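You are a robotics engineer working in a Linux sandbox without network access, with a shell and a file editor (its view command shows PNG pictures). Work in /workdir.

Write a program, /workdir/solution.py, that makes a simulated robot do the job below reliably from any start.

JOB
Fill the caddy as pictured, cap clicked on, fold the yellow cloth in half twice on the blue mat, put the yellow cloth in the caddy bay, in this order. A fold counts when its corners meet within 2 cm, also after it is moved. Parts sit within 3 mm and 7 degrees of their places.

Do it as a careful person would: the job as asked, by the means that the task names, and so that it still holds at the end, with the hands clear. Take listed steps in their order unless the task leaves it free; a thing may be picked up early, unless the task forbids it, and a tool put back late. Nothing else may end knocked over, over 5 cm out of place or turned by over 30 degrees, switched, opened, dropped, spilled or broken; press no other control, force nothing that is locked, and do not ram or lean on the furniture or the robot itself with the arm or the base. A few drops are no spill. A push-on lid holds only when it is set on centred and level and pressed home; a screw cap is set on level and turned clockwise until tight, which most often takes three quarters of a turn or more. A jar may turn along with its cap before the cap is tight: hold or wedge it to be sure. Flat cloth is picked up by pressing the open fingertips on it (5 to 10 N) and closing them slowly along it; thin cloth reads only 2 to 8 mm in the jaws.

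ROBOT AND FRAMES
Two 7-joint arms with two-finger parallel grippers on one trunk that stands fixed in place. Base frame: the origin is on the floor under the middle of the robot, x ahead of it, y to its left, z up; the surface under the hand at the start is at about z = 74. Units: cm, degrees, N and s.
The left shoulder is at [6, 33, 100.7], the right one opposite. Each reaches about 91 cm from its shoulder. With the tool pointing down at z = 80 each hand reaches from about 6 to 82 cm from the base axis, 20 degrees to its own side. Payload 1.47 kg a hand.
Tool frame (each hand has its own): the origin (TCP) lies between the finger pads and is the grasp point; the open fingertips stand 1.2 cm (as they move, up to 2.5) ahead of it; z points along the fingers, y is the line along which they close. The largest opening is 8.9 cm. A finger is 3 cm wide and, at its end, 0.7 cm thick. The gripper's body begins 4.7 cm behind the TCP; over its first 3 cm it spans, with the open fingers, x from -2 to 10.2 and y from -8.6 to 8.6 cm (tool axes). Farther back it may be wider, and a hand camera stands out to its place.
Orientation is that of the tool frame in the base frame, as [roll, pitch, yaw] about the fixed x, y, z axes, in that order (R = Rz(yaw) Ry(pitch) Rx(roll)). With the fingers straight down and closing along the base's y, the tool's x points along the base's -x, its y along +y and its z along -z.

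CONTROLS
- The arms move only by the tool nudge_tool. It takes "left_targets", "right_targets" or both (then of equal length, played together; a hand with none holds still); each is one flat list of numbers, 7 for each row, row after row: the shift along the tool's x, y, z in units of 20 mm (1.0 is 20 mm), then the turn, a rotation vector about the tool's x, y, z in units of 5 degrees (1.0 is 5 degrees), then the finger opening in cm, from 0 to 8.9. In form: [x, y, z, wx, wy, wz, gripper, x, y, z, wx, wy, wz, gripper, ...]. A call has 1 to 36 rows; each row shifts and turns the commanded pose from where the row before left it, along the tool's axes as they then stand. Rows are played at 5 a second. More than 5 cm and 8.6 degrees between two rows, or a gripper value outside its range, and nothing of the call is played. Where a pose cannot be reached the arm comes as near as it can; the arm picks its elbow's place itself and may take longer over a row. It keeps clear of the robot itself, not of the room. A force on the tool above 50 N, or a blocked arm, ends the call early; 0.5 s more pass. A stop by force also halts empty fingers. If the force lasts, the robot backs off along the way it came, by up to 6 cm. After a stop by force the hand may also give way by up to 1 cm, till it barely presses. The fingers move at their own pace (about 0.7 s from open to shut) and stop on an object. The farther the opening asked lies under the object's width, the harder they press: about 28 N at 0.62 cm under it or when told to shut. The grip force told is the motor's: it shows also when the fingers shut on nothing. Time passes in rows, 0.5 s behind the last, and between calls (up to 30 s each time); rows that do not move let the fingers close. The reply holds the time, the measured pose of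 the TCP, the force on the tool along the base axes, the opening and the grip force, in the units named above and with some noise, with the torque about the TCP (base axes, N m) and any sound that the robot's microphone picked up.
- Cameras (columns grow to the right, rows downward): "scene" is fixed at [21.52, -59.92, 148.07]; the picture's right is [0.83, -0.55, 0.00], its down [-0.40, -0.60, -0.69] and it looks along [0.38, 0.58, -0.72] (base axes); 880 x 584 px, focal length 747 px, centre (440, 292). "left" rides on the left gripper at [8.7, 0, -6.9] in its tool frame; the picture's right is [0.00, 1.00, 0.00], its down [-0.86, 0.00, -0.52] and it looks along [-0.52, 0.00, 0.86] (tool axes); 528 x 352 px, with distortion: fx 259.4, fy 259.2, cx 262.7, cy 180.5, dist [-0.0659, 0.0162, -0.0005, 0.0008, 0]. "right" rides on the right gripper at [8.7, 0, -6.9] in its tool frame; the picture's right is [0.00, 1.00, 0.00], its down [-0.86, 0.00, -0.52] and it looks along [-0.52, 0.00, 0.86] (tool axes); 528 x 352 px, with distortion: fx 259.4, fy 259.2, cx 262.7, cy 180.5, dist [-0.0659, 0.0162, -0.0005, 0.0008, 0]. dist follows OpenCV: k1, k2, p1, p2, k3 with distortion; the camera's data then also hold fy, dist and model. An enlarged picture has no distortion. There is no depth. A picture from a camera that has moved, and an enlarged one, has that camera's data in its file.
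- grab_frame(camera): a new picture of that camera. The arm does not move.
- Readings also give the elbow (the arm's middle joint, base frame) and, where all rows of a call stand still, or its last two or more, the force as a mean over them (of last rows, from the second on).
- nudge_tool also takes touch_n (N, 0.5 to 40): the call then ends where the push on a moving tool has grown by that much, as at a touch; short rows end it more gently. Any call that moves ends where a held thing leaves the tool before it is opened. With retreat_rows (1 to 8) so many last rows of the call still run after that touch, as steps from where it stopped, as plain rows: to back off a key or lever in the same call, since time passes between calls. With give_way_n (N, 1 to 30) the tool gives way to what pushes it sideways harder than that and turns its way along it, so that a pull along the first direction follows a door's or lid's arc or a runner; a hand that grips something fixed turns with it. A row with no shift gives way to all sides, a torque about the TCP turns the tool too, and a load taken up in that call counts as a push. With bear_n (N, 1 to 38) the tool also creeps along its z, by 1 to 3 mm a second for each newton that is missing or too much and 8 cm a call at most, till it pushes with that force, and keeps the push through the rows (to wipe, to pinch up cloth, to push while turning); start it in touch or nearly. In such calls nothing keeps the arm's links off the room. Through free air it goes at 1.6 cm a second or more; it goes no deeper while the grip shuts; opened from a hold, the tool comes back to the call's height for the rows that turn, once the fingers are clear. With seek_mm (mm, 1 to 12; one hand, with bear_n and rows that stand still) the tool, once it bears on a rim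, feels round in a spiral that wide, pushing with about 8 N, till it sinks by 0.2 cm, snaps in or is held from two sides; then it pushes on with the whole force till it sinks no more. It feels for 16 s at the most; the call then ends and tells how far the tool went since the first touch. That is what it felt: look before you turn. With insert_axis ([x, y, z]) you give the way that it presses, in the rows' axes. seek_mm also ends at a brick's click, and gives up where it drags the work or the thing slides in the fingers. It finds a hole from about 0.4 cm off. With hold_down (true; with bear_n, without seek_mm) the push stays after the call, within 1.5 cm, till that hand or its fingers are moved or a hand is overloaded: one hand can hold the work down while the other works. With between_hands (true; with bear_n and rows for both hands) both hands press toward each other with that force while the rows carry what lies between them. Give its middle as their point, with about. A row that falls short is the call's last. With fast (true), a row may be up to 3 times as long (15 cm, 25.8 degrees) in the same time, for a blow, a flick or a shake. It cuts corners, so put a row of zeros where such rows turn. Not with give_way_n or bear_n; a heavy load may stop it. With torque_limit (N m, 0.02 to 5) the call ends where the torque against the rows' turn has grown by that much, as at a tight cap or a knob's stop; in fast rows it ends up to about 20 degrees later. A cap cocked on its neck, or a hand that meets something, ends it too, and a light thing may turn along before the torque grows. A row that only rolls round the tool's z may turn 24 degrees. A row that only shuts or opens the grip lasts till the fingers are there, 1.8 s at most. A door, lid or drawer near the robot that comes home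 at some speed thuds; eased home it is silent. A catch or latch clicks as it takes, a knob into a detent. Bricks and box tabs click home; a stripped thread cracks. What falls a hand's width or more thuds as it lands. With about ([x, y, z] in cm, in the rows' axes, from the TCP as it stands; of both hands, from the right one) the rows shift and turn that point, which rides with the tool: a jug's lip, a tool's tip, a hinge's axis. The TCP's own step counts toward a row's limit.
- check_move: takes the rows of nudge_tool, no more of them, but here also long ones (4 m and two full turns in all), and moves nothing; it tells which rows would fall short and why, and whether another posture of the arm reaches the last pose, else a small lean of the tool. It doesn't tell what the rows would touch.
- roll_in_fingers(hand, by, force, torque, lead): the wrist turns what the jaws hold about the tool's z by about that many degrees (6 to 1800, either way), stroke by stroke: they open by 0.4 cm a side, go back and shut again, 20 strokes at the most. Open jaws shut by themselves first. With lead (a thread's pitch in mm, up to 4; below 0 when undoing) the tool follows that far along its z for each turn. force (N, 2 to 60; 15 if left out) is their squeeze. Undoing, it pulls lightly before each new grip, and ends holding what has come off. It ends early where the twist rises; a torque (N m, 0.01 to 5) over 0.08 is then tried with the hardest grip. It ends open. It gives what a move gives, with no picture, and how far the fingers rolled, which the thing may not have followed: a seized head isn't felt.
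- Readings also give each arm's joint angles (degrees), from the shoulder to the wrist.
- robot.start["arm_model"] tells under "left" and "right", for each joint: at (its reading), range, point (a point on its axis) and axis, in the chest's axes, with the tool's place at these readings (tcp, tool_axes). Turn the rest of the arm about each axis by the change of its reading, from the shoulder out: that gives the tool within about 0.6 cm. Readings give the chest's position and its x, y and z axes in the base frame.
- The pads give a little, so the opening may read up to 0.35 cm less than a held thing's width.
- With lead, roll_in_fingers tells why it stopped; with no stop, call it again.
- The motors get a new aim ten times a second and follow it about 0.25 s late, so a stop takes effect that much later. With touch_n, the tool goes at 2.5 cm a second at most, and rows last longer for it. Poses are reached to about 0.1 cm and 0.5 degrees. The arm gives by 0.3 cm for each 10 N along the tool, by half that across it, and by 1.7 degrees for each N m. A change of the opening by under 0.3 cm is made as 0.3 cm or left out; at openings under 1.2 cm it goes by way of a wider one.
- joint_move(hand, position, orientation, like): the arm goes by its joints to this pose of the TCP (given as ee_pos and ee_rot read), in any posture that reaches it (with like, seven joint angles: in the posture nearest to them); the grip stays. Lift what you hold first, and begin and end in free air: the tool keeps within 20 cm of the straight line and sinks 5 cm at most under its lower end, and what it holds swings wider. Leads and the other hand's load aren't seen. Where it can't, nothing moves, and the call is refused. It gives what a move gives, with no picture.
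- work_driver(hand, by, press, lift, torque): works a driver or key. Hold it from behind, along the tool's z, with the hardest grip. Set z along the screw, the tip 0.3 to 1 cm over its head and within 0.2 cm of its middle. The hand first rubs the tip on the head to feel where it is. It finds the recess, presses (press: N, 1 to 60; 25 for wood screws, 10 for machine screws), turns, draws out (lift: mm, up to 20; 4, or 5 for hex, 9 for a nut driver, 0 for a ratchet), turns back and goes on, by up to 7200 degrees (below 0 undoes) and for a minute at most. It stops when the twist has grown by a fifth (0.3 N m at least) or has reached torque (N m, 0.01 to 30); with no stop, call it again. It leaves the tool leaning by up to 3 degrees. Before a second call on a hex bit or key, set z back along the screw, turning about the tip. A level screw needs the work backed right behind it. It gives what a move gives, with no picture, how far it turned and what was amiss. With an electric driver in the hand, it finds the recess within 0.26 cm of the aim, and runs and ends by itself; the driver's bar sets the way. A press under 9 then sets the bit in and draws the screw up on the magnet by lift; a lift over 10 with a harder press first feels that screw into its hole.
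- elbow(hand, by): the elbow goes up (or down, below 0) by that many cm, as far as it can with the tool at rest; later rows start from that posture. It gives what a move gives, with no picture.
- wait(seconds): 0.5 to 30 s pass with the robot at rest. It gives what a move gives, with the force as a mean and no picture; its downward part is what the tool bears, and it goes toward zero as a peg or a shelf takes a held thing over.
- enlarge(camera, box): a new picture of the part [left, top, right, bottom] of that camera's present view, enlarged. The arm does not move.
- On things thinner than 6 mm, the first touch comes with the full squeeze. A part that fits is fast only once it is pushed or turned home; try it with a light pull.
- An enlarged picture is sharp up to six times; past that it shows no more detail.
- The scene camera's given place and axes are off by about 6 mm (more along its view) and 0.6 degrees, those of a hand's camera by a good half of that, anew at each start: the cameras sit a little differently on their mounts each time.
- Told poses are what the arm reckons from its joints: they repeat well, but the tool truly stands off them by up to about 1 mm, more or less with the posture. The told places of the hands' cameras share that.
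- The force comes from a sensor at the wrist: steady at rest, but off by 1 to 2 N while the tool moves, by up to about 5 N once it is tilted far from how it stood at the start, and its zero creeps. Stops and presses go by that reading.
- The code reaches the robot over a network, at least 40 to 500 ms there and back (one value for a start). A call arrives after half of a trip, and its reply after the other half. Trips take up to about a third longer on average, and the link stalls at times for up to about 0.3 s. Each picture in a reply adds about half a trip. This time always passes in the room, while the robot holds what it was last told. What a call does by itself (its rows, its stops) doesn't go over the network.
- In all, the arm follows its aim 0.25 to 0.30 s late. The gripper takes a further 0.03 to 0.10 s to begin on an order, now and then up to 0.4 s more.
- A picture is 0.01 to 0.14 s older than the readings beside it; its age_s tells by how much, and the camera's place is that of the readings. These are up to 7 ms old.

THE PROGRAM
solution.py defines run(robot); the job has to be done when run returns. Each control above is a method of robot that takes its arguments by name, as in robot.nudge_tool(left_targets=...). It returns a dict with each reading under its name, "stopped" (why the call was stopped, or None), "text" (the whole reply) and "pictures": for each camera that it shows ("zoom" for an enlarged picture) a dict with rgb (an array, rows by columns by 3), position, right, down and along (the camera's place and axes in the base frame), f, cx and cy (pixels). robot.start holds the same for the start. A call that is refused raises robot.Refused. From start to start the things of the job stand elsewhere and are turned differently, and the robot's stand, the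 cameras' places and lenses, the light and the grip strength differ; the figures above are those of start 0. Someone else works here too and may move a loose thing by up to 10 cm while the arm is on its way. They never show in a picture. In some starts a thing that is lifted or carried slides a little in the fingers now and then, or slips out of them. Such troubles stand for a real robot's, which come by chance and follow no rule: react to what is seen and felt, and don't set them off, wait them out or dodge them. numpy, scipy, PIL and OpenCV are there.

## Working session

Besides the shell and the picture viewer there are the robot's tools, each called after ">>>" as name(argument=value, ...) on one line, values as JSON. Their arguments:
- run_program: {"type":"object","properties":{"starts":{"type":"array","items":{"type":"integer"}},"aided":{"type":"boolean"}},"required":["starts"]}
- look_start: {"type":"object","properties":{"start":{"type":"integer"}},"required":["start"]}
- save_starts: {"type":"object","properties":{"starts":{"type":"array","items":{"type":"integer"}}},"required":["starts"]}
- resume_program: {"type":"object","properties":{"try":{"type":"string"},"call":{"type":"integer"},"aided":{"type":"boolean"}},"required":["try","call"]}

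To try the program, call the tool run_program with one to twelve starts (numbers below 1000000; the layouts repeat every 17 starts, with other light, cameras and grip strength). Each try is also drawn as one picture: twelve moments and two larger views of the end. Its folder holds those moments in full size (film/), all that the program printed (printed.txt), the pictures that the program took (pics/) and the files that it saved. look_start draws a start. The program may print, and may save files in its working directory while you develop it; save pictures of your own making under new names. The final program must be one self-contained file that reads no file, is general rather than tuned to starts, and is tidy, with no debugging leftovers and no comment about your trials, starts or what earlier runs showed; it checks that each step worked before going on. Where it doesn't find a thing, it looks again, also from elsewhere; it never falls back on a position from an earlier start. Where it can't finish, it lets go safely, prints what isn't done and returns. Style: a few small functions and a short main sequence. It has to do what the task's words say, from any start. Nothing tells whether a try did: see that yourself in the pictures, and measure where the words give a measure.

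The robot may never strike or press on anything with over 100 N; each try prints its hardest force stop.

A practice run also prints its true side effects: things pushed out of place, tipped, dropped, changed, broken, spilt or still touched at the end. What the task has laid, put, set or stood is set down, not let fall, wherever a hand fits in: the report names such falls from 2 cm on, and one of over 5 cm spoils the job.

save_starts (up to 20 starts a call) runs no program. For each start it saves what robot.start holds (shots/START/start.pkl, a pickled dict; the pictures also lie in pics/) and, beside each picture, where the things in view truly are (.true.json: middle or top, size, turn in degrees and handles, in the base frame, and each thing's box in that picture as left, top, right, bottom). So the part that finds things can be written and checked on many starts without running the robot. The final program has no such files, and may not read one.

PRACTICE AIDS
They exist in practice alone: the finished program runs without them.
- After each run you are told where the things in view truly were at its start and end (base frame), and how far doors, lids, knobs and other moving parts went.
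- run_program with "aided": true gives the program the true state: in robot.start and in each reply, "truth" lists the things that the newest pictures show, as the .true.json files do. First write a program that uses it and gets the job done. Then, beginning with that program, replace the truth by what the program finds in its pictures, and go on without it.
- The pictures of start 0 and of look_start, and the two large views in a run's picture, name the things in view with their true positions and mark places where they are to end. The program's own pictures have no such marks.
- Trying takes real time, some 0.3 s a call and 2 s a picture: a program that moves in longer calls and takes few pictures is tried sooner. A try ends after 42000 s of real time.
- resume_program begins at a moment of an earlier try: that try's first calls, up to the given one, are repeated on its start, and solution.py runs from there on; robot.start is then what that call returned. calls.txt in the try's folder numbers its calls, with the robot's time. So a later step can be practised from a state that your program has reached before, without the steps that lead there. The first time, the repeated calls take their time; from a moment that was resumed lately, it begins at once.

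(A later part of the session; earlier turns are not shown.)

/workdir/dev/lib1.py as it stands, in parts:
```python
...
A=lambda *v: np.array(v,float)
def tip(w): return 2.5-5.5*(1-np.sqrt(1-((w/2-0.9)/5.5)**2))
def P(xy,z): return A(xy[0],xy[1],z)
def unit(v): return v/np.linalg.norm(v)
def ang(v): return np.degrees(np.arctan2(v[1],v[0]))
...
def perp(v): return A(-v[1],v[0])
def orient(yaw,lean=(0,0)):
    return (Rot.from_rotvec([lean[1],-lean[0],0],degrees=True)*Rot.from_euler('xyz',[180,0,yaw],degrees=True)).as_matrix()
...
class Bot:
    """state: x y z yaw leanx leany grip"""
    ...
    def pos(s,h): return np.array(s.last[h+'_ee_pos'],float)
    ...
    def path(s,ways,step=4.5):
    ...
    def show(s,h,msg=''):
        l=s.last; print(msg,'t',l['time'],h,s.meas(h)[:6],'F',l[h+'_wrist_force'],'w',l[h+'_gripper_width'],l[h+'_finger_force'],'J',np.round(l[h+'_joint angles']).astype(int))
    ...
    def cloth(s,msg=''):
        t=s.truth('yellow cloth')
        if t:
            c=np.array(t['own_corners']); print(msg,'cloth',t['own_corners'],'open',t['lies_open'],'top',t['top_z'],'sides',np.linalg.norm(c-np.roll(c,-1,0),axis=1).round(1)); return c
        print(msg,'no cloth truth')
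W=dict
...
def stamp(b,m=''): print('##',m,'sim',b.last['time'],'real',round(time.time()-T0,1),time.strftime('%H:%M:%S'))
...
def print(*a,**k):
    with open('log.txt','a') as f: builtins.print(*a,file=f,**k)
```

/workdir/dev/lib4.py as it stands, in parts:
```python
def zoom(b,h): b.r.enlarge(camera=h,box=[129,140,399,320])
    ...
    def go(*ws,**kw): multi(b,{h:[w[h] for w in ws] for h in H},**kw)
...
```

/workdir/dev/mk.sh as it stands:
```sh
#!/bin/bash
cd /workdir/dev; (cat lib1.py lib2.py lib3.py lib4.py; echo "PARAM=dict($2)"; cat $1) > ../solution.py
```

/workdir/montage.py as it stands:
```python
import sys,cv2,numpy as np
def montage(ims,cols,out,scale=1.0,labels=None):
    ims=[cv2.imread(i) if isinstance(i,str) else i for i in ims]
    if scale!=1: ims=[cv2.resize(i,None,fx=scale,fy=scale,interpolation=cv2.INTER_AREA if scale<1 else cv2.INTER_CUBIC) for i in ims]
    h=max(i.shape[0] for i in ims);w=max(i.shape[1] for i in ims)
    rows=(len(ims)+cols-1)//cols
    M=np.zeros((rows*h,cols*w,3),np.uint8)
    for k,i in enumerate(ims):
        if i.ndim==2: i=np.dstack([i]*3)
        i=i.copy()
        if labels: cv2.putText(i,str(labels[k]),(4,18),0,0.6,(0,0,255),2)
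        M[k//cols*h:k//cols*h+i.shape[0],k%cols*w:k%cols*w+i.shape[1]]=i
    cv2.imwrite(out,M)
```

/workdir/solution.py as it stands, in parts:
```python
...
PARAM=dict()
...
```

```bash
cd /workdir; cat dev/lib1.py dev/lib2.py dev/lib3.py dev/lib4.py
```

```text
import cv2, numpy as np, pickle, time
from scipy.spatial.transform import Rotation as Rot
np.set_printoptions(precision=2, suppress=True)
A=lambda *v: np.array(v,float)
def tip(w): return 2.5-5.5*(1-np.sqrt(1-((w/2-0.9)/5.5)**2))
def P(xy,z): return A(xy[0],xy[1],z)
def unit(v): return v/np.linalg.norm(v)
def ang(v): return np.degrees(np.arctan2(v[1],v[0]))
def head(a): return A(np.cos(np.radians(a)),np.sin(np.radians(a)))
def wrap(a): return (a+180)%360-180
def perp(v): return A(-v[1],v[0])
def orient(yaw,lean=(0,0)):
    return (Rot.from_rotvec([lean[1],-lean[0],0],degrees=True)*Rot.from_euler('xyz',[180,0,yaw],degrees=True)).as_matrix()
SH={'left':A(6,33),'right':A(6,-33)}
class Bot:
    """state: x y z yaw leanx leany grip"""
    def __init__(s,robot):
        s.r=robot; s.last=robot.start; s.grip={h:min(8.9,robot.start[h+'_gripper_width']) for h in('left','right')}
        s.cmd={}
        for h in s.grip:
            if robot.start[h+'_finger_force']>5: s.grip[h]=0
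    def pos(s,h): return np.array(s.last[h+'_ee_pos'],float)
    def rot(s,h): return Rot.from_euler('xyz',s.last[h+'_ee_rot'],degrees=True).as_matrix()
    def state(s,h):
        if h in s.cmd: return s.cmd[h].copy()
        return s.meas(h)
    def meas(s,h):
        R=s.rot(h); z=R[:,2]; a=np.degrees(np.arccos(np.clip(-z[2],-1,1))); lean=z[:2]/max(np.linalg.norm(z[:2]),1e-9)*a
        x=Rot.from_rotvec([lean[1],-lean[0],0],degrees=True).inv().apply(R[:,0]); yaw=ang(x)
        J=s.last[h+'_joint angles']; sg=1 if h=='left' else -1
        est=sg*J[6]+ang(s.pos(h)[:2]-SH[h]); yaw=est+wrap(yaw-est)
        return np.r_[s.pos(h),yaw,lean,s.grip[h]]
    def rows(s,h,states):
        w=s.state(h); p,R=w[:3],orient(w[3],w[4:6]); out=[]
        for w in states:
            q,Q=w[:3],orient(w[3],w[4:6])
            out.append([*(R.T@(q-p)/2),*(Rot.from_matrix(R.T@Q).as_rotvec(degrees=True)/5),w[6]]); p,R=q,Q
        return out
    def play(s,paths,**kw):
        n=len(next(iter(paths.values()))); t0=s.last['time']
        for i in range(0,n,36):
            a={h+'_targets':[float(x) for r in s.rows(h,v[i:i+36]) for x in r] for h,v in paths.items()}
            s.last=s.r.nudge_tool(**a,**kw)
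            for h,v in paths.items():
                s.grip[h]=v[i:i+36][-1][6]; s.cmd[h]=v[i:i+36][-1].copy()
                if s.last['stopped'] or 'bear_n' in kw or np.linalg.norm(s.last[h+'_wrist_force'])<1.5 or np.linalg.norm(s.pos(h)-s.cmd[h][:3])>1.5: del s.cmd[h]
            if s.last['stopped']:
                if 'as much as was asked' not in s.last['stopped']: print('  stopped:',s.last['stopped'])
                return s.last
        for h,v in paths.items():
            e=np.linalg.norm(s.pos(h)-v[-1][:3])
            if e>0.9: print('  SHORT',h,round(e,2),s.last[h+'_joint angles'],[l for l in s.last['text'].split('\n') if ': [' not in l])
        if s.last['time']-t0>n*0.2+2.5: print('  slow: rows',n,'took',round(s.last['time']-t0,1))
        return s.last
    def path(s,ways,step=4.5):
        cur={h:s.state(h) for h in ways}; out={h:[] for h in ways}
        for k in range(len(next(iter(ways.values())))):
            tg={}; n=1
            for h in ways:
                w=ways[h][k]; t=cur[h].copy()
                for key,sl in (('p',slice(0,3)),('xy',slice(0,2)),('z',2),('yaw',3),('lean',slice(4,6)),('g',6)):
                    if key in w: t[sl]=w[key]
                tg[h]=t; d=t-cur[h]
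                n=max(n,int(np.ceil(np.linalg.norm(d[:3])/w.get('step',step))),int(np.ceil(np.linalg.norm(d[3:6])/7.8)))
            for h in ways:
                for i in range(1,n+1):
                    r=cur[h]+(tg[h]-cur[h])*i/n; r[6]=tg[h][6]; out[h].append(r)
                cur[h]=tg[h]
        return out
    def go(s,h,*ways,step=4.5,**kw): return s.play(s.path({h:ways},step),**kw)
    def both(s,L,R,step=4.5,**kw): return s.play(s.path({'left':L,'right':R},step),**kw)
    def home(s,h,p,yaw):
        s.cmd.pop(h,0); sg=1 if h=='left' else -1; j1=-sg*ang(p[:2]-SH[h])
        s.last=s.r.joint_move(hand=h,position=[float(x) for x in p],orientation=[180,0,float(yaw)],like=[j1,0,0,115,0,65,j1+sg*yaw])
    def show(s,h,msg=''):
        l=s.last; print(msg,'t',l['time'],h,s.meas(h)[:6],'F',l[h+'_wrist_force'],'w',l[h+'_gripper_width'],l[h+'_finger_force'],'J',np.round(l[h+'_joint angles']).astype(int))
    def pic(s,c): return s.r.grab_frame(camera=c)['pictures'][c]
    def truth(s,name):
        for t in (s.last.get('truth') or []):
            if t['name']==name: return t
    def cloth(s,msg=''):
        t=s.truth('yellow cloth')
        if t:
            c=np.array(t['own_corners']); print(msg,'cloth',t['own_corners'],'open',t['lies_open'],'top',t['top_z'],'sides',np.linalg.norm(c-np.roll(c,-1,0),axis=1).round(1)); return c
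        print(msg,'no cloth truth')
W=dict
def touch(b,h,w0):
    r=b.go(h,W(z=74+tip(w0)-0.5,g=w0),step=0.5,touch_n=3)
    print('   touch',h,'tip z',round(b.pos(h)[2]-tip(w0),2),'F',r[h+'_wrist_force'])
def shut(b,hands,w0,press=0.35,ws=(0,)):
    t0=b.last['time']
    b.play(b.path({h:[W(z=b.pos(h)[2]-press)]+[W(g=w) for w in ws] for h in hands}))
    for h in hands: b.show(h,'   shut %.1fs'%(b.last['time']-t0))
T0=time.time()
def stamp(b,m=''): print('##',m,'sim',b.last['time'],'real',round(time.time()-T0,1),time.strftime('%H:%M:%S'))
def leanfor(h,xy):
    d=xy[:2]-SH[h]; r=np.linalg.norm(d); return d/r*float(np.clip((r-67)*2.6,0,40))
import builtins
def print(*a,**k):
    with open('log.txt','a') as f: builtins.print(*a,file=f,**k)
LAY={(55.7,-9.9):0,(51.6,-12.5):1,(71.5,-26.7):2,(47.9,-19.4):3,(64.4,-28.7):4,(64.8,-13.2):5,(66.6,-19.5):6,(57.5,-23.6):7,(74.5,-17.4):8,(53.7,-9.4):9,(59.7,-13.3):10,(74.7,-28.3):11,(63.4,-15.2):12,(65.5,-16.8):13,(74.7,-18.3):14,(65.8,-14.7):15,(67.2,-6.1):16}
def layout(b):
    c=np.array(b.truth('white caddy')['centre'][:2]); return LAY[min(LAY,key=lambda k:np.linalg.norm(c-k))]
def multi(b,ways,**kw): return b.play(b.path(ways,kw.pop('step',4.5)),**kw)
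def touch(b,h,w0):
    r=b.go(h,W(z=74+tip(w0)-0.5),step=0.5,touch_n=3)
    print('   touch',h,'tip z',round(b.pos(h)[2]-tip(w0),2),'F',r[h+'_wrist_force'])
def wipe(b,hands,out,w1,press=0.2):
    for h in hands: touch(b,h,0)
    ws=np.arange(1.4,w1+0.01,0.6)
    multi(b,{h:[W(z=b.pos(h)[2]-press)]+[W(xy=b.pos(h)[:2]+out*(w-0.3)/2,g=w) for w in ws]+[W()] for h in hands})
    for h in hands: b.show(h,'   wiped')
    multi(b,{h:[W(z=78.5),W(z=84)] for h in hands},step=3)
def gap(c): return round(max(np.linalg.norm(p-q) for p in c for q in c),2)
def xl(h,xy): return A(leanfor(h,xy)[0],0)
H=['left','right']; Z=A(0,0); L=29.5
S3={h:P(SH[h],100.7) for h in H}
def wd(b,h): return b.last[h+'_gripper_width']
def leaned(h,p,axis=None,base=Z):
    d=unit(p[:2]-SH[h]); axis=d if axis is None else axis*np.sign(axis@d)
    for t in range(0,41):
        lean=base+axis*t
        if np.linalg.norm(p-24*orient(0,lean)[:,2]-S3[h])<=69: break
    return lean
def tcp(q,lean,z,w=3): return P(q,z)-orient(0,lean)[:,2]*tip(w)+A(0,0,1.5*np.sin(np.radians(np.linalg.norm(lean))))
def pinch(b,spots,w0,force=7,z0=81):
    multi(b,{h:[W(p=tcp(q,lean,z0),yaw=yaw,g=w0,lean=lean),W(p=tcp(q,lean,75.2)),W(p=tcp(q,lean,74.35))] for h,(q,yaw,lean) in spots.items()})
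    t0=b.last['time']
    multi(b,{h:[W()]*4 for h in spots},bear_n=force)
    for h in spots: b.show(h,'   bear %.1fs'%(b.last['time']-t0))
    t0=b.last['time']
    multi(b,{h:[W(g=0)] for h in spots})
    for h in spots: b.show(h,'   shut %.1fs'%(b.last['time']-t0))
    return min(wd(b,h) for h in spots)>0.1
def letgo(b,hands,g=3,up=83): multi(b,{h:[W(g=g),W(z=b.pos(h)[2]+2.5),W(z=up)] for h in hands},step=3)
def caddy_edge(cad,x0,x1):
    a=cad['yaw']; u,v=head(a),head(a+90); c=np.array(cad['centre'][:2])
    pts=np.array([c+u*9.8*s+v*13.3*t for s in np.linspace(-1,1,21) for t in np.linspace(-1,1,21)])
    pts=pts[(pts[:,0]>x0)&(pts[:,0]<x1)]
    return pts[:,1].max() if len(pts) else -99
def slide(b,h,q,goal,yaw):
    lean=leaned(h,P(q,77)); b.go(h,W(p=tcp(q,lean,84),yaw=yaw,g=1.2,lean=lean),W(p=tcp(q,lean,76)),W(p=tcp(q,lean,74.5)))
    b.show(h,'   press')
    b.go(h,W(),W(),W(),W(xy=goal),step=3,bear_n=4); b.show(h,'   slid')
    b.go(h,W(z=82))
def lift_lay(b,cl,cr,n,x0,yr,ar=1.8):
    e=unit(cl-cr); ql=cl-1.8*e+2.5*n; qr=cr+ar*e+2.5*n
    if not pinch(b,{'left':(ql,ang(e),leaned('left',P(ql,80),e)),'right':(qr,ang(e),leaned('right',P(qr,80),e))},4.0):
        letgo(b,H); return False
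    half=np.linalg.norm(ql-qr)/2; y=yr+L/2+(ar-1.8)/2
    def w(h,x,z,half):
        p=A(x,y+half*(1 if h=='left' else -1),z); return W(p=p,yaw=90,lean=leaned(h,p,A(1,0)))
    multi(b,{h:[W(z=84),w(h,x0+3,105,half)] for h in H},step=3.5); b.cloth('lifted')
    if b.last['stopped']: letgo(b,H); return False
    multi(b,{h:[w(h,x0+3,105,half+2.5)] for h in H},step=0.4,touch_n=1.5); b.cloth('stretched')
    half=(b.pos('left')[1]-b.pos('right')[1])/2-0.4
    multi(b,{h:[w(h,x0-3,102.5,half),w(h,x0+20,87,half),w(h,x0+24.5,77.8,half)] for h in H},step=2.5); b.cloth('laid')
    multi(b,{h:[W(g=2),W(xy=b.pos(h)[:2]+A(1,0),g=4,z=78.5),W(z=84)] for h in H},step=3)
    return True
def view(b,q,z,park):
    p=P(q,z); b.both([W(p=p,yaw=0,g=8.9,lean=leaned('left',p,A(1,0)))],[park]); b.pic('left')
def flatten(b,m,cad,rounds):
    c=b.cloth(); cen=np.array(b.truth('yellow cloth')['centre'])
    yr=max(m[1]-17,caddy_edge(cad,0,200)+3.5); x0=max(m[0]-18.5,32)
    b.home('left',A(m[0]-10,30,100),-90); b.home('right',A(m[0]-15,-28,102),50)
    d=unit((cen-c[2])[:2]); slide(b,'left',c[2][:2]+d*3,A(x0+4,yr+3),ang(-d))
    park=W(p=A(x0,yr-18,100),lean=Z)
    view(b,A(x0+18,yr+15),104,park); c=b.cloth('dragged')[:,:2]; stamp(b,'dragged')
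    for i in range(2):
        if lift_lay(b,c[3],c[2],perp(unit(c[3]-c[2])),x0,yr,4.2): break
        c=b.cloth()[:,:2]
    else: return
    view(b,A(x0+22,yr+15),104,park); c=b.cloth('flat')[:,:2]; stamp(b,'flat'); nl,nr,fr,fl=c
    sq=abs(wrap(ang(nl-nr)-90-ang(fl-nl+fr-nr))); print('shear',round(sq,1))
    if rounds>1 or sq>2.5:
        if not lift_lay(b,nl,nr,-perp(unit(nl-nr)),x0,yr): return
        view(b,A(x0+22,yr+15),104,park); c=b.cloth('flat2')[:,:2]; stamp(b,'flat2'); fl,fr,nr,nl=c
        print('shear',round(abs(wrap(ang(nl-nr)-90-ang(fl-nl+fr-nr))),1))
    return x0,nl,nr,fr,fl
def fold1(b,m,cad,x0,nl,nr,fr,fl,w0=4.0,off=0):
    dl=unit(fl-nl); dr=unit(fr-nr); e=perp(unit(dl+dr))
    ql=nl+dl*(L/2+off)-e*1.6; qr=nr+dr*(L/2+off)+e*1.6; x0+=2
    if not pinch(b,{'left':(ql,ang(dl)+90,leaned('left',P(ql,82),e)),'right':(qr,ang(dr)+90,leaned('right',P(qr,82),e))},w0): return
    print('F1 widths',wd(b,'left'),wd(b,'right')); half=np.linalg.norm(ql-qr)/2+0.3
    y=max(m[1]-18,caddy_edge(cad,x0-1,x0+22)+1.5)+L/2
    def w(h,x,z):
        p=A(x,y+half*(1 if h=='left' else -1),z); return W(p=p,yaw=90,lean=leaned(h,p,A(1,0)))
    multi(b,{h:[W(p=b.pos(h)+A(0,0,14),lean=leaned(h,b.pos(h)+A(0,0,14),A(1,0))),w(h,x0+19.5,91)] for h in H},step=2.5); b.cloth('hanging')
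    multi(b,{h:[w(h,x0+18.5,89.7),w(h,x0+6,82.5),w(h,x0+0.5,77.4)] for h in H},step=2)
    multi(b,{h:[W(g=2),W(xy=b.pos(h)[:2]+A(-0.8,0),g=3.5,z=78.5),W(z=84)] for h in H},step=3)
    view(b,A(x0+16,y),100,W(p=A(x0,y-26,100),yaw=170)); c=b.cloth('FOLD1'); print('GAPS1',c[0]-c[3],c[1]-c[2]); stamp(b,'fold1')
    return c[:,:2]
def zoom(b,h): b.r.enlarge(camera=h,box=[129,140,399,320])
def rel(c,e):
    n=-perp(e); c=np.array(c)[:,:2]; c=c-c.mean(0); return 'along %s across %s gap %.2f'%(c@e,c@n,gap(c))
def fold2(b,m,cad,c,w0=6.0,force=25,depth=2.1,hang=15.5,d=0.0,slack=0.1,tilt=0,lf=8,**kw):
    l=(c[0]+c[3])/2; r=(c[1]+c[2])/2; e=unit(l-r); n=-perp(e); mid=(l+r)/2-e*d
    qf=mid-n*depth; qn=mid-n*12.9
    for ln in (14,20,25,30):
        sp={'left':(qf,ang(n),-n*lf),'right':(qn,ang(n)+180,n*ln)}
        ways={h:[W(p=tcp(q+n*(2 if h=='left' else -6),lean,84),yaw=yaw,g=w0,lean=lean),W(p=tcp(q,lean,79)),W(p=tcp(q,lean,75))] for h,(q,yaw,lean) in sp.items()}
        paths=b.path(ways,4.5); r=b.r.check_move(**{h+'_targets':[float(x) for r in b.rows(h,v) for x in r] for h,v in paths.items()})
        print(lf,ln,r['text'].replace('\n',' | ')[:200])
        if 'every row' in r['text']: break
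    multi(b,{h:v[:1] for h,v in ways.items()})
    ok=pinch(b,sp,w0,force,z0=79)
    c1=b.cloth('pinched')[:,:2]; print('MOVED',(c1-c)@e,'widths',wd(b,'left'),wd(b,'right'),'lengths',np.abs((c1-(b.pos('left')[:2]))@e))
    if not ok: return
    p0={h:b.pos(h)+A(0,0,0.7) for h in H}
    yend=max(mid[1]-3,caddy_edge(cad,qn[0]-5,qf[0]+5)+17)-mid[1]
    def w(dy,dz,t=0):
        ps={h:p0[h]+P(e*dy-n*slack*(1 if h=='left' else -1),dz) for h in H}
        ex=max((leaned('right',ps['right'],e,sp['right'][2])-sp['right'][2])@e,0)
        if t: ex=-t
        return {h:W(p=ps[h],lean=sp[h][2]+e*ex) for h in H}
    def go(*ws,**kw): multi(b,{h:[w[h] for w in ws] for h in H},**kw)
    go(w(0,0),w(0,0),w(0,0)); print('unloaded',[(wd(b,h),b.last[h+'_finger_force'],b.last[h+'_wrist_force']) for h in H]); zoom(b,'left')
    go(w(-3,hang),w(yend-17,hang),step=2.5); c=b.cloth('hanging'); print('hang',[(wd(b,h),b.last[h+'_wrist_force']) for h in H]); zoom(b,'left')
    go(w(yend-16,11.8),w(yend-5,5.2,tilt*0.7),w(yend,0.1,tilt),step=2); print('LAID2',rel(b.cloth('laid'),-e))
    multi(b,{h:[W(g=2),W(g=3.5),W(z=82),W(z=84,xy=b.pos(h)[:2]+n*(1 if h=='left' else -3))] for h in H},step=3)
    q=mid-n*7.4+e*yend
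    b.go('right',W(p=A(qn[0]-3,q[1]-25,96),lean=Z))
    b.go('left',W(p=P(q-e*5+n*7,95),yaw=0,g=8.9,lean=Z)); b.pic('left'); c=b.cloth('FOLD2'); print('GAPS2',rel(c,-e),'q',q,b.truth('yellow cloth')['corners']); stamp(b,'fold2')
    return q,-e
def transfer(b,cad,bay,q,e,tw=5.5,tf=8,inner=1.2,fix=1,side=0,**kw):
    "q: where the crease was let go; e: from the crease toward the corners"
    b.go('left',W(p=A(40,40,100)))
    u=head(cad['yaw']); bc=np.array(bay['top'][:2]); d=unit(bc-np.array(cad['centre'][:2]))
    u=perp(d); yaw=wrap(ang(d)); yaw0=wrap(ang(-e)-90)
    if abs(yaw)>150: u=-u; yaw=wrap(yaw+180)
    s=q+e*(inner-tw/2)+perp(e)*side; lean=leaned('right',P(s,79),perp(e))
    b.go('right',W(p=tcp(s,lean,88),yaw=yaw0,lean=lean,g=tw),W(p=tcp(s,lean,75.5)),W(p=tcp(s,lean,74.7)))
    b.go('right',*[W()]*4,bear_n=tf); b.show('right','   bear'); c0=b.cloth('pressed'); p=b.pos('right')
    ws=np.r_[np.arange(tw-0.8,1.2,-0.8),0]
    b.go('right',*[W(g=w,p=p+P(e*fix*(tw-max(w,1))/2,tip(max(w,1))-tip(tw))) for w in ws],W(),W()); b.show('right','   shut')
    c=b.cloth('pinched'); print('MOVED',(c-c0)[:,:2]@e,rel(c,e))
    def w(s,z): p=P(bc+u*s+d*side,z); return W(p=p,yaw=yaw,lean=leaned('right',p,u))
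    b.go('right',W(z=b.pos('right')[2]+0.7),W(),W(xy=q+e*3,z=92),W(xy=q+e*5,z=103),step=2.5); b.cloth('hanging'); b.show('right','   hang'); zoom(b,'right')
    b.go('right',w(-13,103),w(-13,90.5),step=3); b.cloth('over')
    b.go('right',w(-7,88),w(0,83),w(3.5,79.5),w(5.2,77.7),step=2); print('LAID3',rel(b.cloth('laid'),-u))
    b.go('right',W(g=2),W(g=3),W(z=84),step=2.5)
    p=P(bc+head(yaw)*5,96); b.go('right',W(p=p,g=8.9,lean=leaned('right',p))); b.pic('right'); c=b.cloth('BAY'); print('GAPS3',rel(c,-u),b.truth('yellow cloth')['corners']); stamp(b,'bay')
```

View /workdir/start0/pics/000_scene.png

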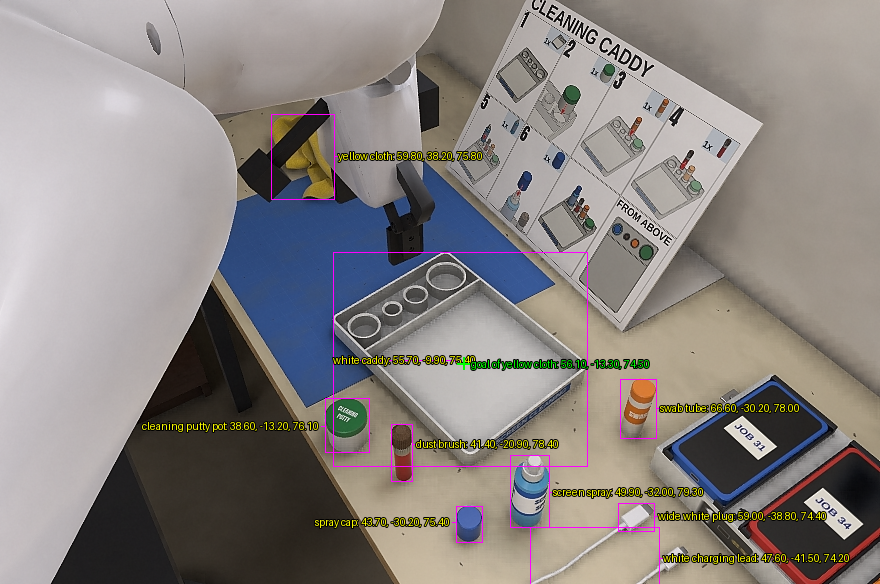

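```bash
cd /workdir; cat dev/e17.py; echo ----; cat dev/e15.py; echo ----; cat runs/025_start16/log.txt | cut -c1-220; echo; grep -n "FOLD1\|GAPS1" runs/014_start*/log.txt runs/022_start*/log.txt | cut -c1-230; cat shots/16/pics/*scene*.true.json | head -c 3500
```

```text
def tips(q,u,w,th,z):
    "TCP and lean for the inner pad edge at q (height z); u points from the edge into the cloth"
    lean=u*th; zt=orient(0,lean)[:,2]; yt=A(*(u*np.cos(np.radians(th))),np.sin(np.radians(th)))
    return P(q,z)-yt*w/2-zt*tip(w),lean
def doze(b,h,q,u,yaw,thick,w0=4.0,force=10,extra=1.0):
    th=lambda w: np.degrees(np.arctan(thick/(w+0.7)))+extra
    p,l=tips(q,u,w0,th(w0),74.1+thick)
    b.go(h,W(p=p+A(0,0,6),lean=l,yaw=yaw,g=w0),W(p=p+A(0,0,1)),W(p=p+A(0,0,0.1)))
    b.go(h,*[W()]*4,bear_n=force); b.show(h,'   bear'); dz=b.pos(h)[2]-p[2]; print('dz',dz); zoom(b,h)
    ways=[]
    for w in np.r_[np.arange(w0-0.5,1.2,-0.5),0]:
        p,l=tips(q,u,max(w,0.8),th(max(w,1.2)),74.1+thick); ways.append(W(p=p+A(0,0,dz-0.03*force),lean=l,g=w))
    b.go(h,*ways,W(),W()); b.show(h,'   shut'); b.cloth(); zoom(b,h)
def run(robot):
    b=Bot(robot); stamp(b); b.go('left',W()); print('PARAM',PARAM); c=b.cloth()[:,:2]
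    l=(c[0]+c[3])/2; r=(c[1]+c[2])/2; e=unit(l-r); n=-perp(e)
    doze(b,'left',l-n*2-e*2.8,-e,ang(n),0.26,**PARAM); p=b.pos('left')
    b.go('left',W(z=p[2]+6),step=2); b.cloth('up'); b.show('left'); zoom(b,'left')
    b.go('left',W(z=p[2]+0.5),W(g=2),W(g=4),W(z=p[2]+5),step=2); b.cloth('down'); zoom(b,'left')
----
VAR={0:(0.65,4),2:(0.65,5.5),3:(0.8,4),8:(0.5,5.5),9:(0.65,4),10:(0.8,5.5),14:(0.65,5.5),16:(0.65,5),5:(0.5,4),12:(0.65,4.5)}
def run(robot):
    b=Bot(robot); stamp(b); k=layout(b); off,w0=VAR[k]; print('VAR',off,w0)
    m=np.array(b.truth('blue mat')['top']); cad=b.truth('white caddy'); bay=b.truth('caddy bay')
    f=flatten(b,m,cad,2)
    if f is None: return
    c=fold1(b,m,cad,*f,off=off)
    if c is None: return
    r=fold2(b,m,cad,c,w0=w0)
    if r: transfer(b,cad,bay,*r)
----
##  sim 101.5 real 5.3 15:34:11
PARAM {}
 cloth [[55.4, 38.5, 74.8], [56.5, 9.3, 74.3], [56.1, 8.8, 74.2], [55.1, 38.0, 74.2]] open 0.52 top 75.3 sides [29.2  0.6 29.2  0.8]
   bear t 107.2 left [53.31 37.49 76.57  2.1   0.25 -4.19] F [-3.5, 0.2, 11.0] w 4.05 1.9 J [  0  21  -6 127  12  33 -14]
dz -0.027260363037100888
  SHORT left 2.23 [-3.5, 21.2, -4.9, 126.2, 16.3, 34.1, -18.9] ['time: 109.7', 'left_gripper_width: 1.89', 'left_finger_force: 22.3', 'right_gripper_width: 3.45', 'right_finger_force: 0.1']
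   shut t 109.7 left [53.38 38.37 76.7   2.68  0.64 -7.28] F [-6.4, 28.8, 13.4] w 1.89 22.3 J [ -4  21  -5 126  16  34 -19]
 cloth [[55.7, 39.1, 74.7], [56.9, 10.5, 74.3], [56.5, 9.9, 74.2], [55.4, 39.0, 74.2]] open 0.5 top 75.4 sides [28.6  0.7 29.1  0.6]
  SHORT left 2.26 [-2.5, 14.2, -4.5, 125.7, 14.7, 42.0, -15.8] ['time: 111.8', 'left_gripper_width: 0.23', 'left_finger_force: 9.8', 'right_gripper_width: 3.45', 'right_finger_force: 0.0']
up cloth [[55.4, 36.1, 79.9], [57.0, 10.9, 74.2], [56.5, 10.0, 74.2], [55.5, 38.7, 74.6]] open 0.49 top 80.7 sides [25.9  1.  28.7  5.9]
 t 111.8 left [53.23 36.27 81.89  2.22  0.14 -8.7 ] F [0.0, 0.0, 0.1] w 0.23 9.8 J [ -2  14  -4 126  15  42 -16]
down cloth [[55.6, 37.0, 75.1], [57.0, 10.9, 74.2], [56.5, 10.0, 74.2], [55.4, 38.8, 74.3]] open 0.5 top 76.4 sides [26.2  1.  28.8  2. ]

runs/014_start14/log.txt:42:FOLD1 cloth [[66.6, 24.9, 74.4], [66.4, -4.3, 74.3], [66.2, -4.9, 74.2], [66.4, 24.5, 74.3]] open 0.5 top 75.0 sides [29.2  0.6 29.4  0.5]
runs/014_start14/log.txt:43:GAPS1 [0.2 0.4 0.1] [0.2 0.6 0.1]
runs/014_start16/log.txt:41:FOLD1 cloth [[55.4, 38.5, 74.8], [56.5, 9.3, 74.3], [56.1, 8.8, 74.2], [55.1, 38.0, 74.2]] open 0.52 top 75.3 sides [29.2  0.6 29.2  0.8]
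runs/014_start16/log.txt:42:GAPS1 [0.3 0.5 0.6] [0.4 0.5 0.1]
runs/014_start8/log.txt:35:FOLD1 cloth [[66.0, 26.9, 74.2], [66.5, -2.1, 74.3], [66.1, -2.9, 74.2], [65.9, 26.5, 74.1]] open 0.52 top 75.2 sides [29.   0.9 29.4  0.4]
runs/014_start8/log.txt:36:GAPS1 [0.1 0.4 0.1] [0.4 0.8 0.1]
runs/014_start9/log.txt:42:FOLD1 cloth [[45.9, 35.6, 74.4], [45.8, 6.3, 74.3], [45.3, 5.6, 74.4], [45.7, 35.3, 74.2]] open 0.51 top 75.3 sides [29.3  0.9 29.7  0.4]
runs/014_start9/log.txt:43:GAPS1 [0.2 0.3 0.2] [ 0.5  0.7 -0.1]
runs/022_start0/log.txt:38:FOLD1 cloth [[50.5, 32.3, 74.2], [53.4, 3.3, 74.2], [51.0, 6.0, 74.7], [53.4, 28.8, 74.2]] open 0.46 top 76.7 sides [29.1  3.6 22.9  4.5]
runs/022_start0/log.txt:39:GAPS1 [-2.9  3.5  0. ] [ 2.4 -2.7 -0.5]
runs/022_start10/log.txt:37:FOLD1 cloth [[52.1, 25.9, 74.3], [50.7, 1.4, 74.3], [51.4, 1.3, 76.5], [52.1, 25.0, 74.2]] open 0.38 top 77.8 sides [24.5  2.3 23.8  0.9]
runs/022_start10/log.txt:38:GAPS1 [0.  0.9 0.1] [-0.7  0.1 -2.2]
runs/022_start12/log.txt:37:FOLD1 cloth [[51.0, 28.9, 74.5], [43.1, 2.7, 76.6], [56.8, -0.7, 74.2], [59.0, 27.0, 74.2]] open 0.5 top 76.9 sides [27.4 14.3 27.8  8.2]
runs/022_start12/log.txt:38:GAPS1 [-8.   1.9  0.3] [-13.7   3.4   2.4]
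runs/022_start14/log.txt:37:FOLD1 cloth [[61.3, 23.5, 74.7], [54.1, -3.9, 74.7], [66.9, -7.2, 74.2], [69.8, 22.1, 74.2]] open 0.53 top 76.0 sides [28.3 13.2 29.4  8.6]
runs/022_start14/log.txt:38:GAPS1 [-8.5  1.4  0.5] [-12.8   3.3   0.5]
runs/022_start16/log.txt:35:FOLD1 cloth [[56.0, 38.2, 75.5], [56.3, 9.7, 74.2], [53.4, 7.9, 74.2], [58.1, 36.2, 74.3]] open 0.48 top 76.7 sides [28.5  3.4 28.7  3.1]
runs/022_start16/log.txt:36:GAPS1 [-2.1  2.   1.2] [2.9 1.8 0. ]
runs/022_start3/log.txt:37:FOLD1 cloth [[46.3, 22.3, 75.5], [48.6, -5.3, 74.2], [44.1, 4.0, 74.4], [46.0, 20.0, 74.2]] open 0.43 top 77.3 sides [27.7 10.3 16.1  2.7]
runs/022_start3/log.txt:38:GAPS1 [0.3 2.3 1.3] [ 4.5 -9.3 -0.2]
runs/022_start5/log.txt:37:FOLD1 cloth [[57.3, 30.1, 74.6], [57.5, 0.9, 74.3], [57.1, 0.5, 74.2], [57.2, 30.0, 74.2]] open 0.5 top 75.1 sides [29.2  0.6 29.5  0.4]
runs/022_start5/log.txt:38:GAPS1 [0.1 0.1 0.4] [0.4 0.4 0.1]
runs/022_start8/log.txt:36:FOLD1 cloth [[67.8, 25.5, 74.5], [66.0, -2.8, 74.3], [64.4, -4.4, 74.2], [67.9, 24.8, 74.2]] open 0.5 top 76.5 sides [28.4  2.3 29.4  0.8]
runs/022_start8/log.txt:37:GAPS1 [-0.1  0.7  0.3] [1.6 1.6 0.1]
runs/022_start9/log.txt:36:FOLD1 cloth [[45.9, 35.5, 74.8], [47.4, 7.4, 75.2], [48.6, 6.7, 75.2], [43.3, 34.5, 74.2]] open 0.46 top 76.7 sides [28.1  1.4 28.3  2.8]
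runs/022_start9/log.txt:37:GAPS1 [2.6 1.  0.6] [-1.2  0.7  0. ]
{"time_s": 0.0, "things": [{"name": "white caddy", "centre": [67.2, -6.1, 75.4], "size": [19.6, 26.6, 2.6], "yaw": -1.0, "tilt": 0, "foot_top_z": [74.0, 76.8], "box": [477, 268, 644, 437]}, {"name": "screen spray", "centre": [49.5, -29.3, 79.3], "size": [3.4, 3.4, 10.6], "yaw": -112.0, "tilt": 0, "foot_top_z": [74.0, 84.6], "box": [512, 483, 540, 526]}, {"name": "dust brush", "centre": [43.5, -14.9, 78.4], "size": [2.1, 2.1, 8.8], "yaw": -113.0, "tilt": 0, "foot_top_z": [74.0, 82.8], "box": [438, 419, 452, 454]}, {"name": "swab tube", "centre": [49.6, -15.7, 78.0], "size": [2.6, 2.6, 8.0], "yaw": 63.0, "tilt": 0, "foot_top_z": [74.0, 82.0], "box": [475, 408, 494, 446]}, {"name": "cleaning putty pot", "centre": [47.7, -4.4, 76.1], "size": [4.7, 4.7, 4.2], "yaw": -67.0, "tilt": 0, "foot_top_z": [74.0, 78.2], "box": [427, 361, 456, 398]}, {"name": "spray cap", "centre": [64.8, -27.1, 75.4], "size": [2.6, 2.6, 2.8], "yaw": 135.0, "tilt": 0, "foot_top_z": [74.0, 76.8], "box": [595, 448, 616, 471]}, {"name": "yellow cloth", "centre": [61.5, 50.0, 75.7], "corners": [[56.8, 38.8, 74.3], [64.2, 38.8, 74.2], [72.3, 53.2, 74.1], [57.3, 58.5, 75.2]], "top_z": 79.6, "own_corners": [[63.6, 56.7, 74.1], [58.1, 50.5, 74.1], [56.8, 38.8, 74.3], [72.3, 53.2, 74.1]], "lies_open": 0.26, "box": [356, 118, 442, 192]}, {"name": "blue mat", "top": [60.2, 18.5, 74.1], "size": [41.0, 38.0], "yaw": -90.0}, {"name": "caddy bay", "top": [67.1, -9.6, 74.5], "size": [18.8, 18.8], "yaw": -1.0}, {"name": "white charging lead", "centre": [52.6, -36.5, 74.2], "corners": [[45.2, -34.3, 74.2], [45.2, -38.5, 74.2], [62.2, -39.2, 74.4], [61.9, -33.8, 74.4]], "top_z": 74.4, "box": [510, 507, 633, 584]}, {"name": "caddy leaflet", "centre": [89.8, 16.5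, 87.3], "size": [42.0, 19.3, 26.5], "yaw": -90.0, "tilt": 0, "foot_top_z": [74.0, 100.5], "box": [502, 31, 727, 318]}, {"name": "wide white plug", "centre": [64.0, -33.8, 74.4], "size": [1.6, 0.9, 4.4], "yaw": -90.0, "tilt": 90, "foot_top_z": [74.0, 74.9], "box": [610, 493, 638, 511]}, {"name": "slim white plug", "centre": [64.0, -39.2, 74.4], "size": [1.2, 0.8, 3.8], "yaw": -90.0, "tilt": 90, "foot_top_z": [74.0, 74.8], "box": [631, 527, 656, 542]}, {"name": "black charging lead", "centre": [52.6, -47.5, 74.2], "corners": [[45.2, -45.3, 74.2], [45.2, -49.5, 74.2], [62.2, -50.2, 74.4], [61.9, -44.8, 74.4]], "top_z": 74.4, "box": [635, 575, 652, 584]}]}
```

```bash
cd /workdir; cat > dev/e18.py <<'EOF'
def tips(q,u,w,th,z):
    "TCP and lean for the inner pad edge at q (height z); u points from the edge into the cloth"
    lean=u*th; zt=orient(0,lean)[:,2]; yt=A(*(u*np.cos(np.radians(th))),np.sin(np.radians(th)))
    return P(q,z)-yt*w/2-zt*tip(w),lean
def doze(b,h,q,u,yaw,thick,w0=4.0,force=10,extra=1.0,flip=0,d=2.8):
    q=q+u*d
    th=lambda w: np.degrees(np.arctan(thick/(w+0.7)))+extra-flip*np.clip((d-0.3-w)/0.8,0,1)
    p,l=tips(q,u,w0,th(w0),74.1+thick)
    b.go(h,W(p=p+A(0,0,6),lean=l,yaw=yaw,g=w0),W(p=p+A(0,0,1)),W(p=p+A(0,0,0.1)))
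    b.go(h,*[W()]*4,bear_n=force); b.show(h,'   bear'); dz=b.pos(h)[2]-p[2]; print('dz',dz); zoom(b,h)
    ways=[]
    for w in np.r_[np.arange(w0-0.5,1.2,-0.5),0]:
        p,l=tips(q,u,max(w,0.8),th(max(w,1.2)),74.1+thick); ways.append(W(p=p+A(0,0,dz-0.03*force),lean=l,g=w))
    k=len(ways)-2
    b.go(h,*ways[:k]); b.show(h,'   half'); b.cloth(); zoom(b,h)
    b.go(h,*ways[k:],W(),W()); b.show(h,'   shut'); b.cloth(); zoom(b,h)
def trial(b,*a,**k):
    doze(b,'left',*a,**k); p=b.pos('left'); u=a[1]
    b.go('left',W(p=p+P(u*1.5,6)),step=2); b.cloth('up'); b.show('left'); zoom(b,'left')
    b.go('left',W(p=p+A(0,0,0.5)),W(g=2),W(g=4),W(z=p[2]+5),step=2); b.cloth('down'); zoom(b,'left'); b.go('left',W(z=86))
def run(robot):
    b=Bot(robot); stamp(b); b.go('left',W()); print('PARAM',PARAM); c=b.cloth()[:,:2]
    l=(c[0]+c[3])/2; r=(c[1]+c[2])/2; e=unit(l-r); n=-perp(e)
    trial(b,r-n*2,e,ang(n),0.26,w0=4.5,d=3.0)
    trial(b,l-e*2.2,-n,ang(e),0.26,w0=4.0,d=2.6,flip=15)
EOF
dev/mk.sh e18.py ""
```

```text
(no output)
```

>>> resume_program(try="014_start16", call=36, aided=true)

```text
start 16: the program ran to its end; ended at 132 s after 25 calls; force stops 0; side effects: none; picture: runs/026_start16/film.png
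truly, at the start (base frame, cm): white caddy middle [67.2, -6.1, 75.4], turned -1.0 degrees; screen spray middle [49.5, -29.3, 79.3], turned -112.0 degrees; dust brush middle [43.5, -14.9, 78.4], turned -113.0 degrees; swab tube middle [49.6, -15.7, 78.0], turned 63.0 degrees; cleaning putty pot middle [47.7, -4.4, 76.1], turned -67.0 degrees; spray cap middle [64.8, -27.1, 75.4], turned 135.0 degrees; yellow cloth middle [61.5, 50.0, 75.7], its own corners [[63.6, 56.7, 74.1], [58.1, 50.5, 74.1], [56.8, 38.8, 74.3], [72.3, 53.2, 74.1]], 26% lying open; blue mat top [60.2, 18.5, 74.1], turned -90.0 degrees; caddy bay top [67.1, -9.6, 74.5], turned -1.0 degrees; white charging lead middle [52.6, -36.5, 74.2]; caddy leaflet middle [89.8, 16.5, 87.3], turned -90.0 degrees; wide white plug middle [64.0, -33.8, 74.4], turned -90.0 degrees; slim white plug middle [64.0, -39.2, 74.4], turned -90.0 degrees; black charging lead middle [52.6, -47.5, 74.2]
truly, at the end (base frame, cm): white caddy middle [67.2, -6.1, 75.4], turned -1.0 degrees; screen spray middle [49.5, -29.3, 79.3], turned -112.0 degrees; dust brush middle [43.5, -14.9, 78.4], turned -113.0 degrees; swab tube middle [49.6, -15.7, 78.0], turned 63.0 degrees; cleaning putty pot middle [47.7, -4.4, 76.1], turned -67.0 degrees; spray cap middle [64.8, -27.1, 75.4], turned 135.0 degrees; yellow cloth middle [49.2, 24.2, 74.4], its own corners [[54.5, 38.7, 74.4], [57.6, 10.8, 74.3], [57.2, 10.4, 74.2], [55.1, 38.5, 74.3]], 50% lying open; blue mat top [60.2, 18.5, 74.1], turned -90.0 degrees; caddy bay top [67.1, -9.6, 74.5], turned -1.0 degrees; caddy leaflet middle [89.8, 16.5, 87.3], turned -90.0 degrees; marker pen middle [24.0, 68.6, 86.9], turned 5.0 degrees; white charging lead middle [52.6, -36.5, 74.2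]
```

```bash
cd /workdir; cat > dev/lastn.sh <<'EOF'
#!/bin/bash
# usage: lastn.sh N cols [width]
cd /workdir; d=$(ls -d runs/* | tail -1); echo $d; grep -v "slow" $d/log.txt | cut -c1-${3:-190}; python3 -c "
import sys; sys.path.insert(0,'/workdir')
from montage import montage; import glob,cv2
f=[x for x in sorted(glob.glob('$d/pics/*.png')) if '/000_' not in x][-$1:]
montage([cv2.resize(cv2.imread(x),(396,264)) for x in f],$2,'/workdir/tmp/m.png',1)"
EOF
chmod +x dev/lastn.sh; dev/lastn.sh 10 5
```

```text
runs/026_start16
##  sim 101.5 real 5.9 15:41:47
PARAM {}
 cloth [[55.4, 38.5, 74.8], [56.5, 9.3, 74.3], [56.1, 8.8, 74.2], [55.1, 38.0, 74.2]] open 0.52 top 75.3 sides [29.2  0.6 29.2  0.8]
   bear t 106.4 left [54.31  9.47 76.58  2.1  -0.12  3.3 ] F [-3.5, 0.2, 10.0] w 4.6 2.5 J [ 25  30   2 111  -6  40  34]
dz 0.045113000580911944
   half t 108.3 left [54.45 10.12 76.8   2.01 -0.02  6.2 ] F [-0.5, -6.3, 12.3] w 1.79 2.8 J [ 26  31   1 110  -9  43  35]
 cloth [[55.6, 38.0, 74.7], [56.6, 9.6, 75.0], [56.0, 9.6, 74.2], [55.4, 37.6, 74.2]] open 0.5 top 75.6 sides [28.4  1.  28.   0.7]
   shut t 110.6 left [54.4  10.67 76.77  1.82  0.04  8.21] F [0.5, -6.1, 11.7] w 1.08 21.2 J [ 27  31   0 110 -10  44  37]
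 cloth [[55.6, 38.0, 74.7], [56.6, 10.5, 75.0], [56.0, 10.6, 74.2], [55.4, 37.6, 74.2]] open 0.49 top 75.7 sides [27.5  1.  27.   0.7]
up cloth [[55.6, 38.0, 74.8], [56.4, 12.1, 80.3], [55.8, 12.2, 79.5], [55.3, 37.6, 74.2]] open 0.47 top 81.0 sides [26.5  1.  26.   0.8]
 t 113.1 left [54.23 12.24 82.1   1.98 -0.52  9.09] F [-0.1, 0.3, 0.1] w 1.03 21.0 J [ 27  24   0 110 -10  51  35]
down cloth [[55.6, 38.0, 74.8], [56.9, 9.0, 74.8], [56.3, 8.8, 74.2], [55.3, 37.6, 74.2]] open 0.51 top 75.4 sides [29.   0.9 28.8  0.8]
   bear t 122.4 left [55.06 35.96 76.63 92.2  -3.7  -0.14] F [-1.8, 0.2, 10.3] w 4.05 1.6 J [ 12  26 -16 120  11  40  81]
dz 0.032739636962901386
   half t 124.2 left [54.06 36.02 76.84 92.   -0.6   0.08] F [0.8, 0.2, 12.1] w 1.63 0.7 J [ 13  22 -17 125  11  34  81]
 cloth [[54.7, 38.0, 74.3], [56.9, 9.0, 74.3], [56.4, 8.7, 74.2], [55.1, 37.4, 74.2]] open 0.49 top 75.8 sides [29.1  0.6 28.7  0.7]
   shut t 126.1 left [53.22 35.98 76.9  92.11  6.8   0.15] F [1.4, -0.2, 13.6] w 0.28 10.5 J [ 13  18 -16 134  13  22  79]
 cloth [[53.5, 37.9, 74.4], [57.1, 9.2, 74.3], [56.6, 8.9, 74.2], [55.5, 36.6, 74.6]] open 0.48 top 76.1 sides [28.9  0.6 27.7  2.4]
up cloth [[51.8, 37.9, 79.8], [57.6, 10.8, 74.3], [57.2, 10.4, 74.2], [53.6, 36.6, 79.9]] open 0.46 top 81.5 sides [28.3  0.6 27.1  2.2]
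 t 127.8 left [51.55 35.98 82.29 92.11  5.9   0.12] F [-0.4, 0.1, -0.1] w 0.28 11.0 J [ 16   8 -20 136   6  30  84]
down cloth [[54.5, 38.7, 74.4], [57.6, 10.8, 74.3], [57.2, 10.4, 74.2], [55.1, 38.5, 74.3]] open 0.5 top 75.8 sides [28.1  0.6 28.2  0.6]
```

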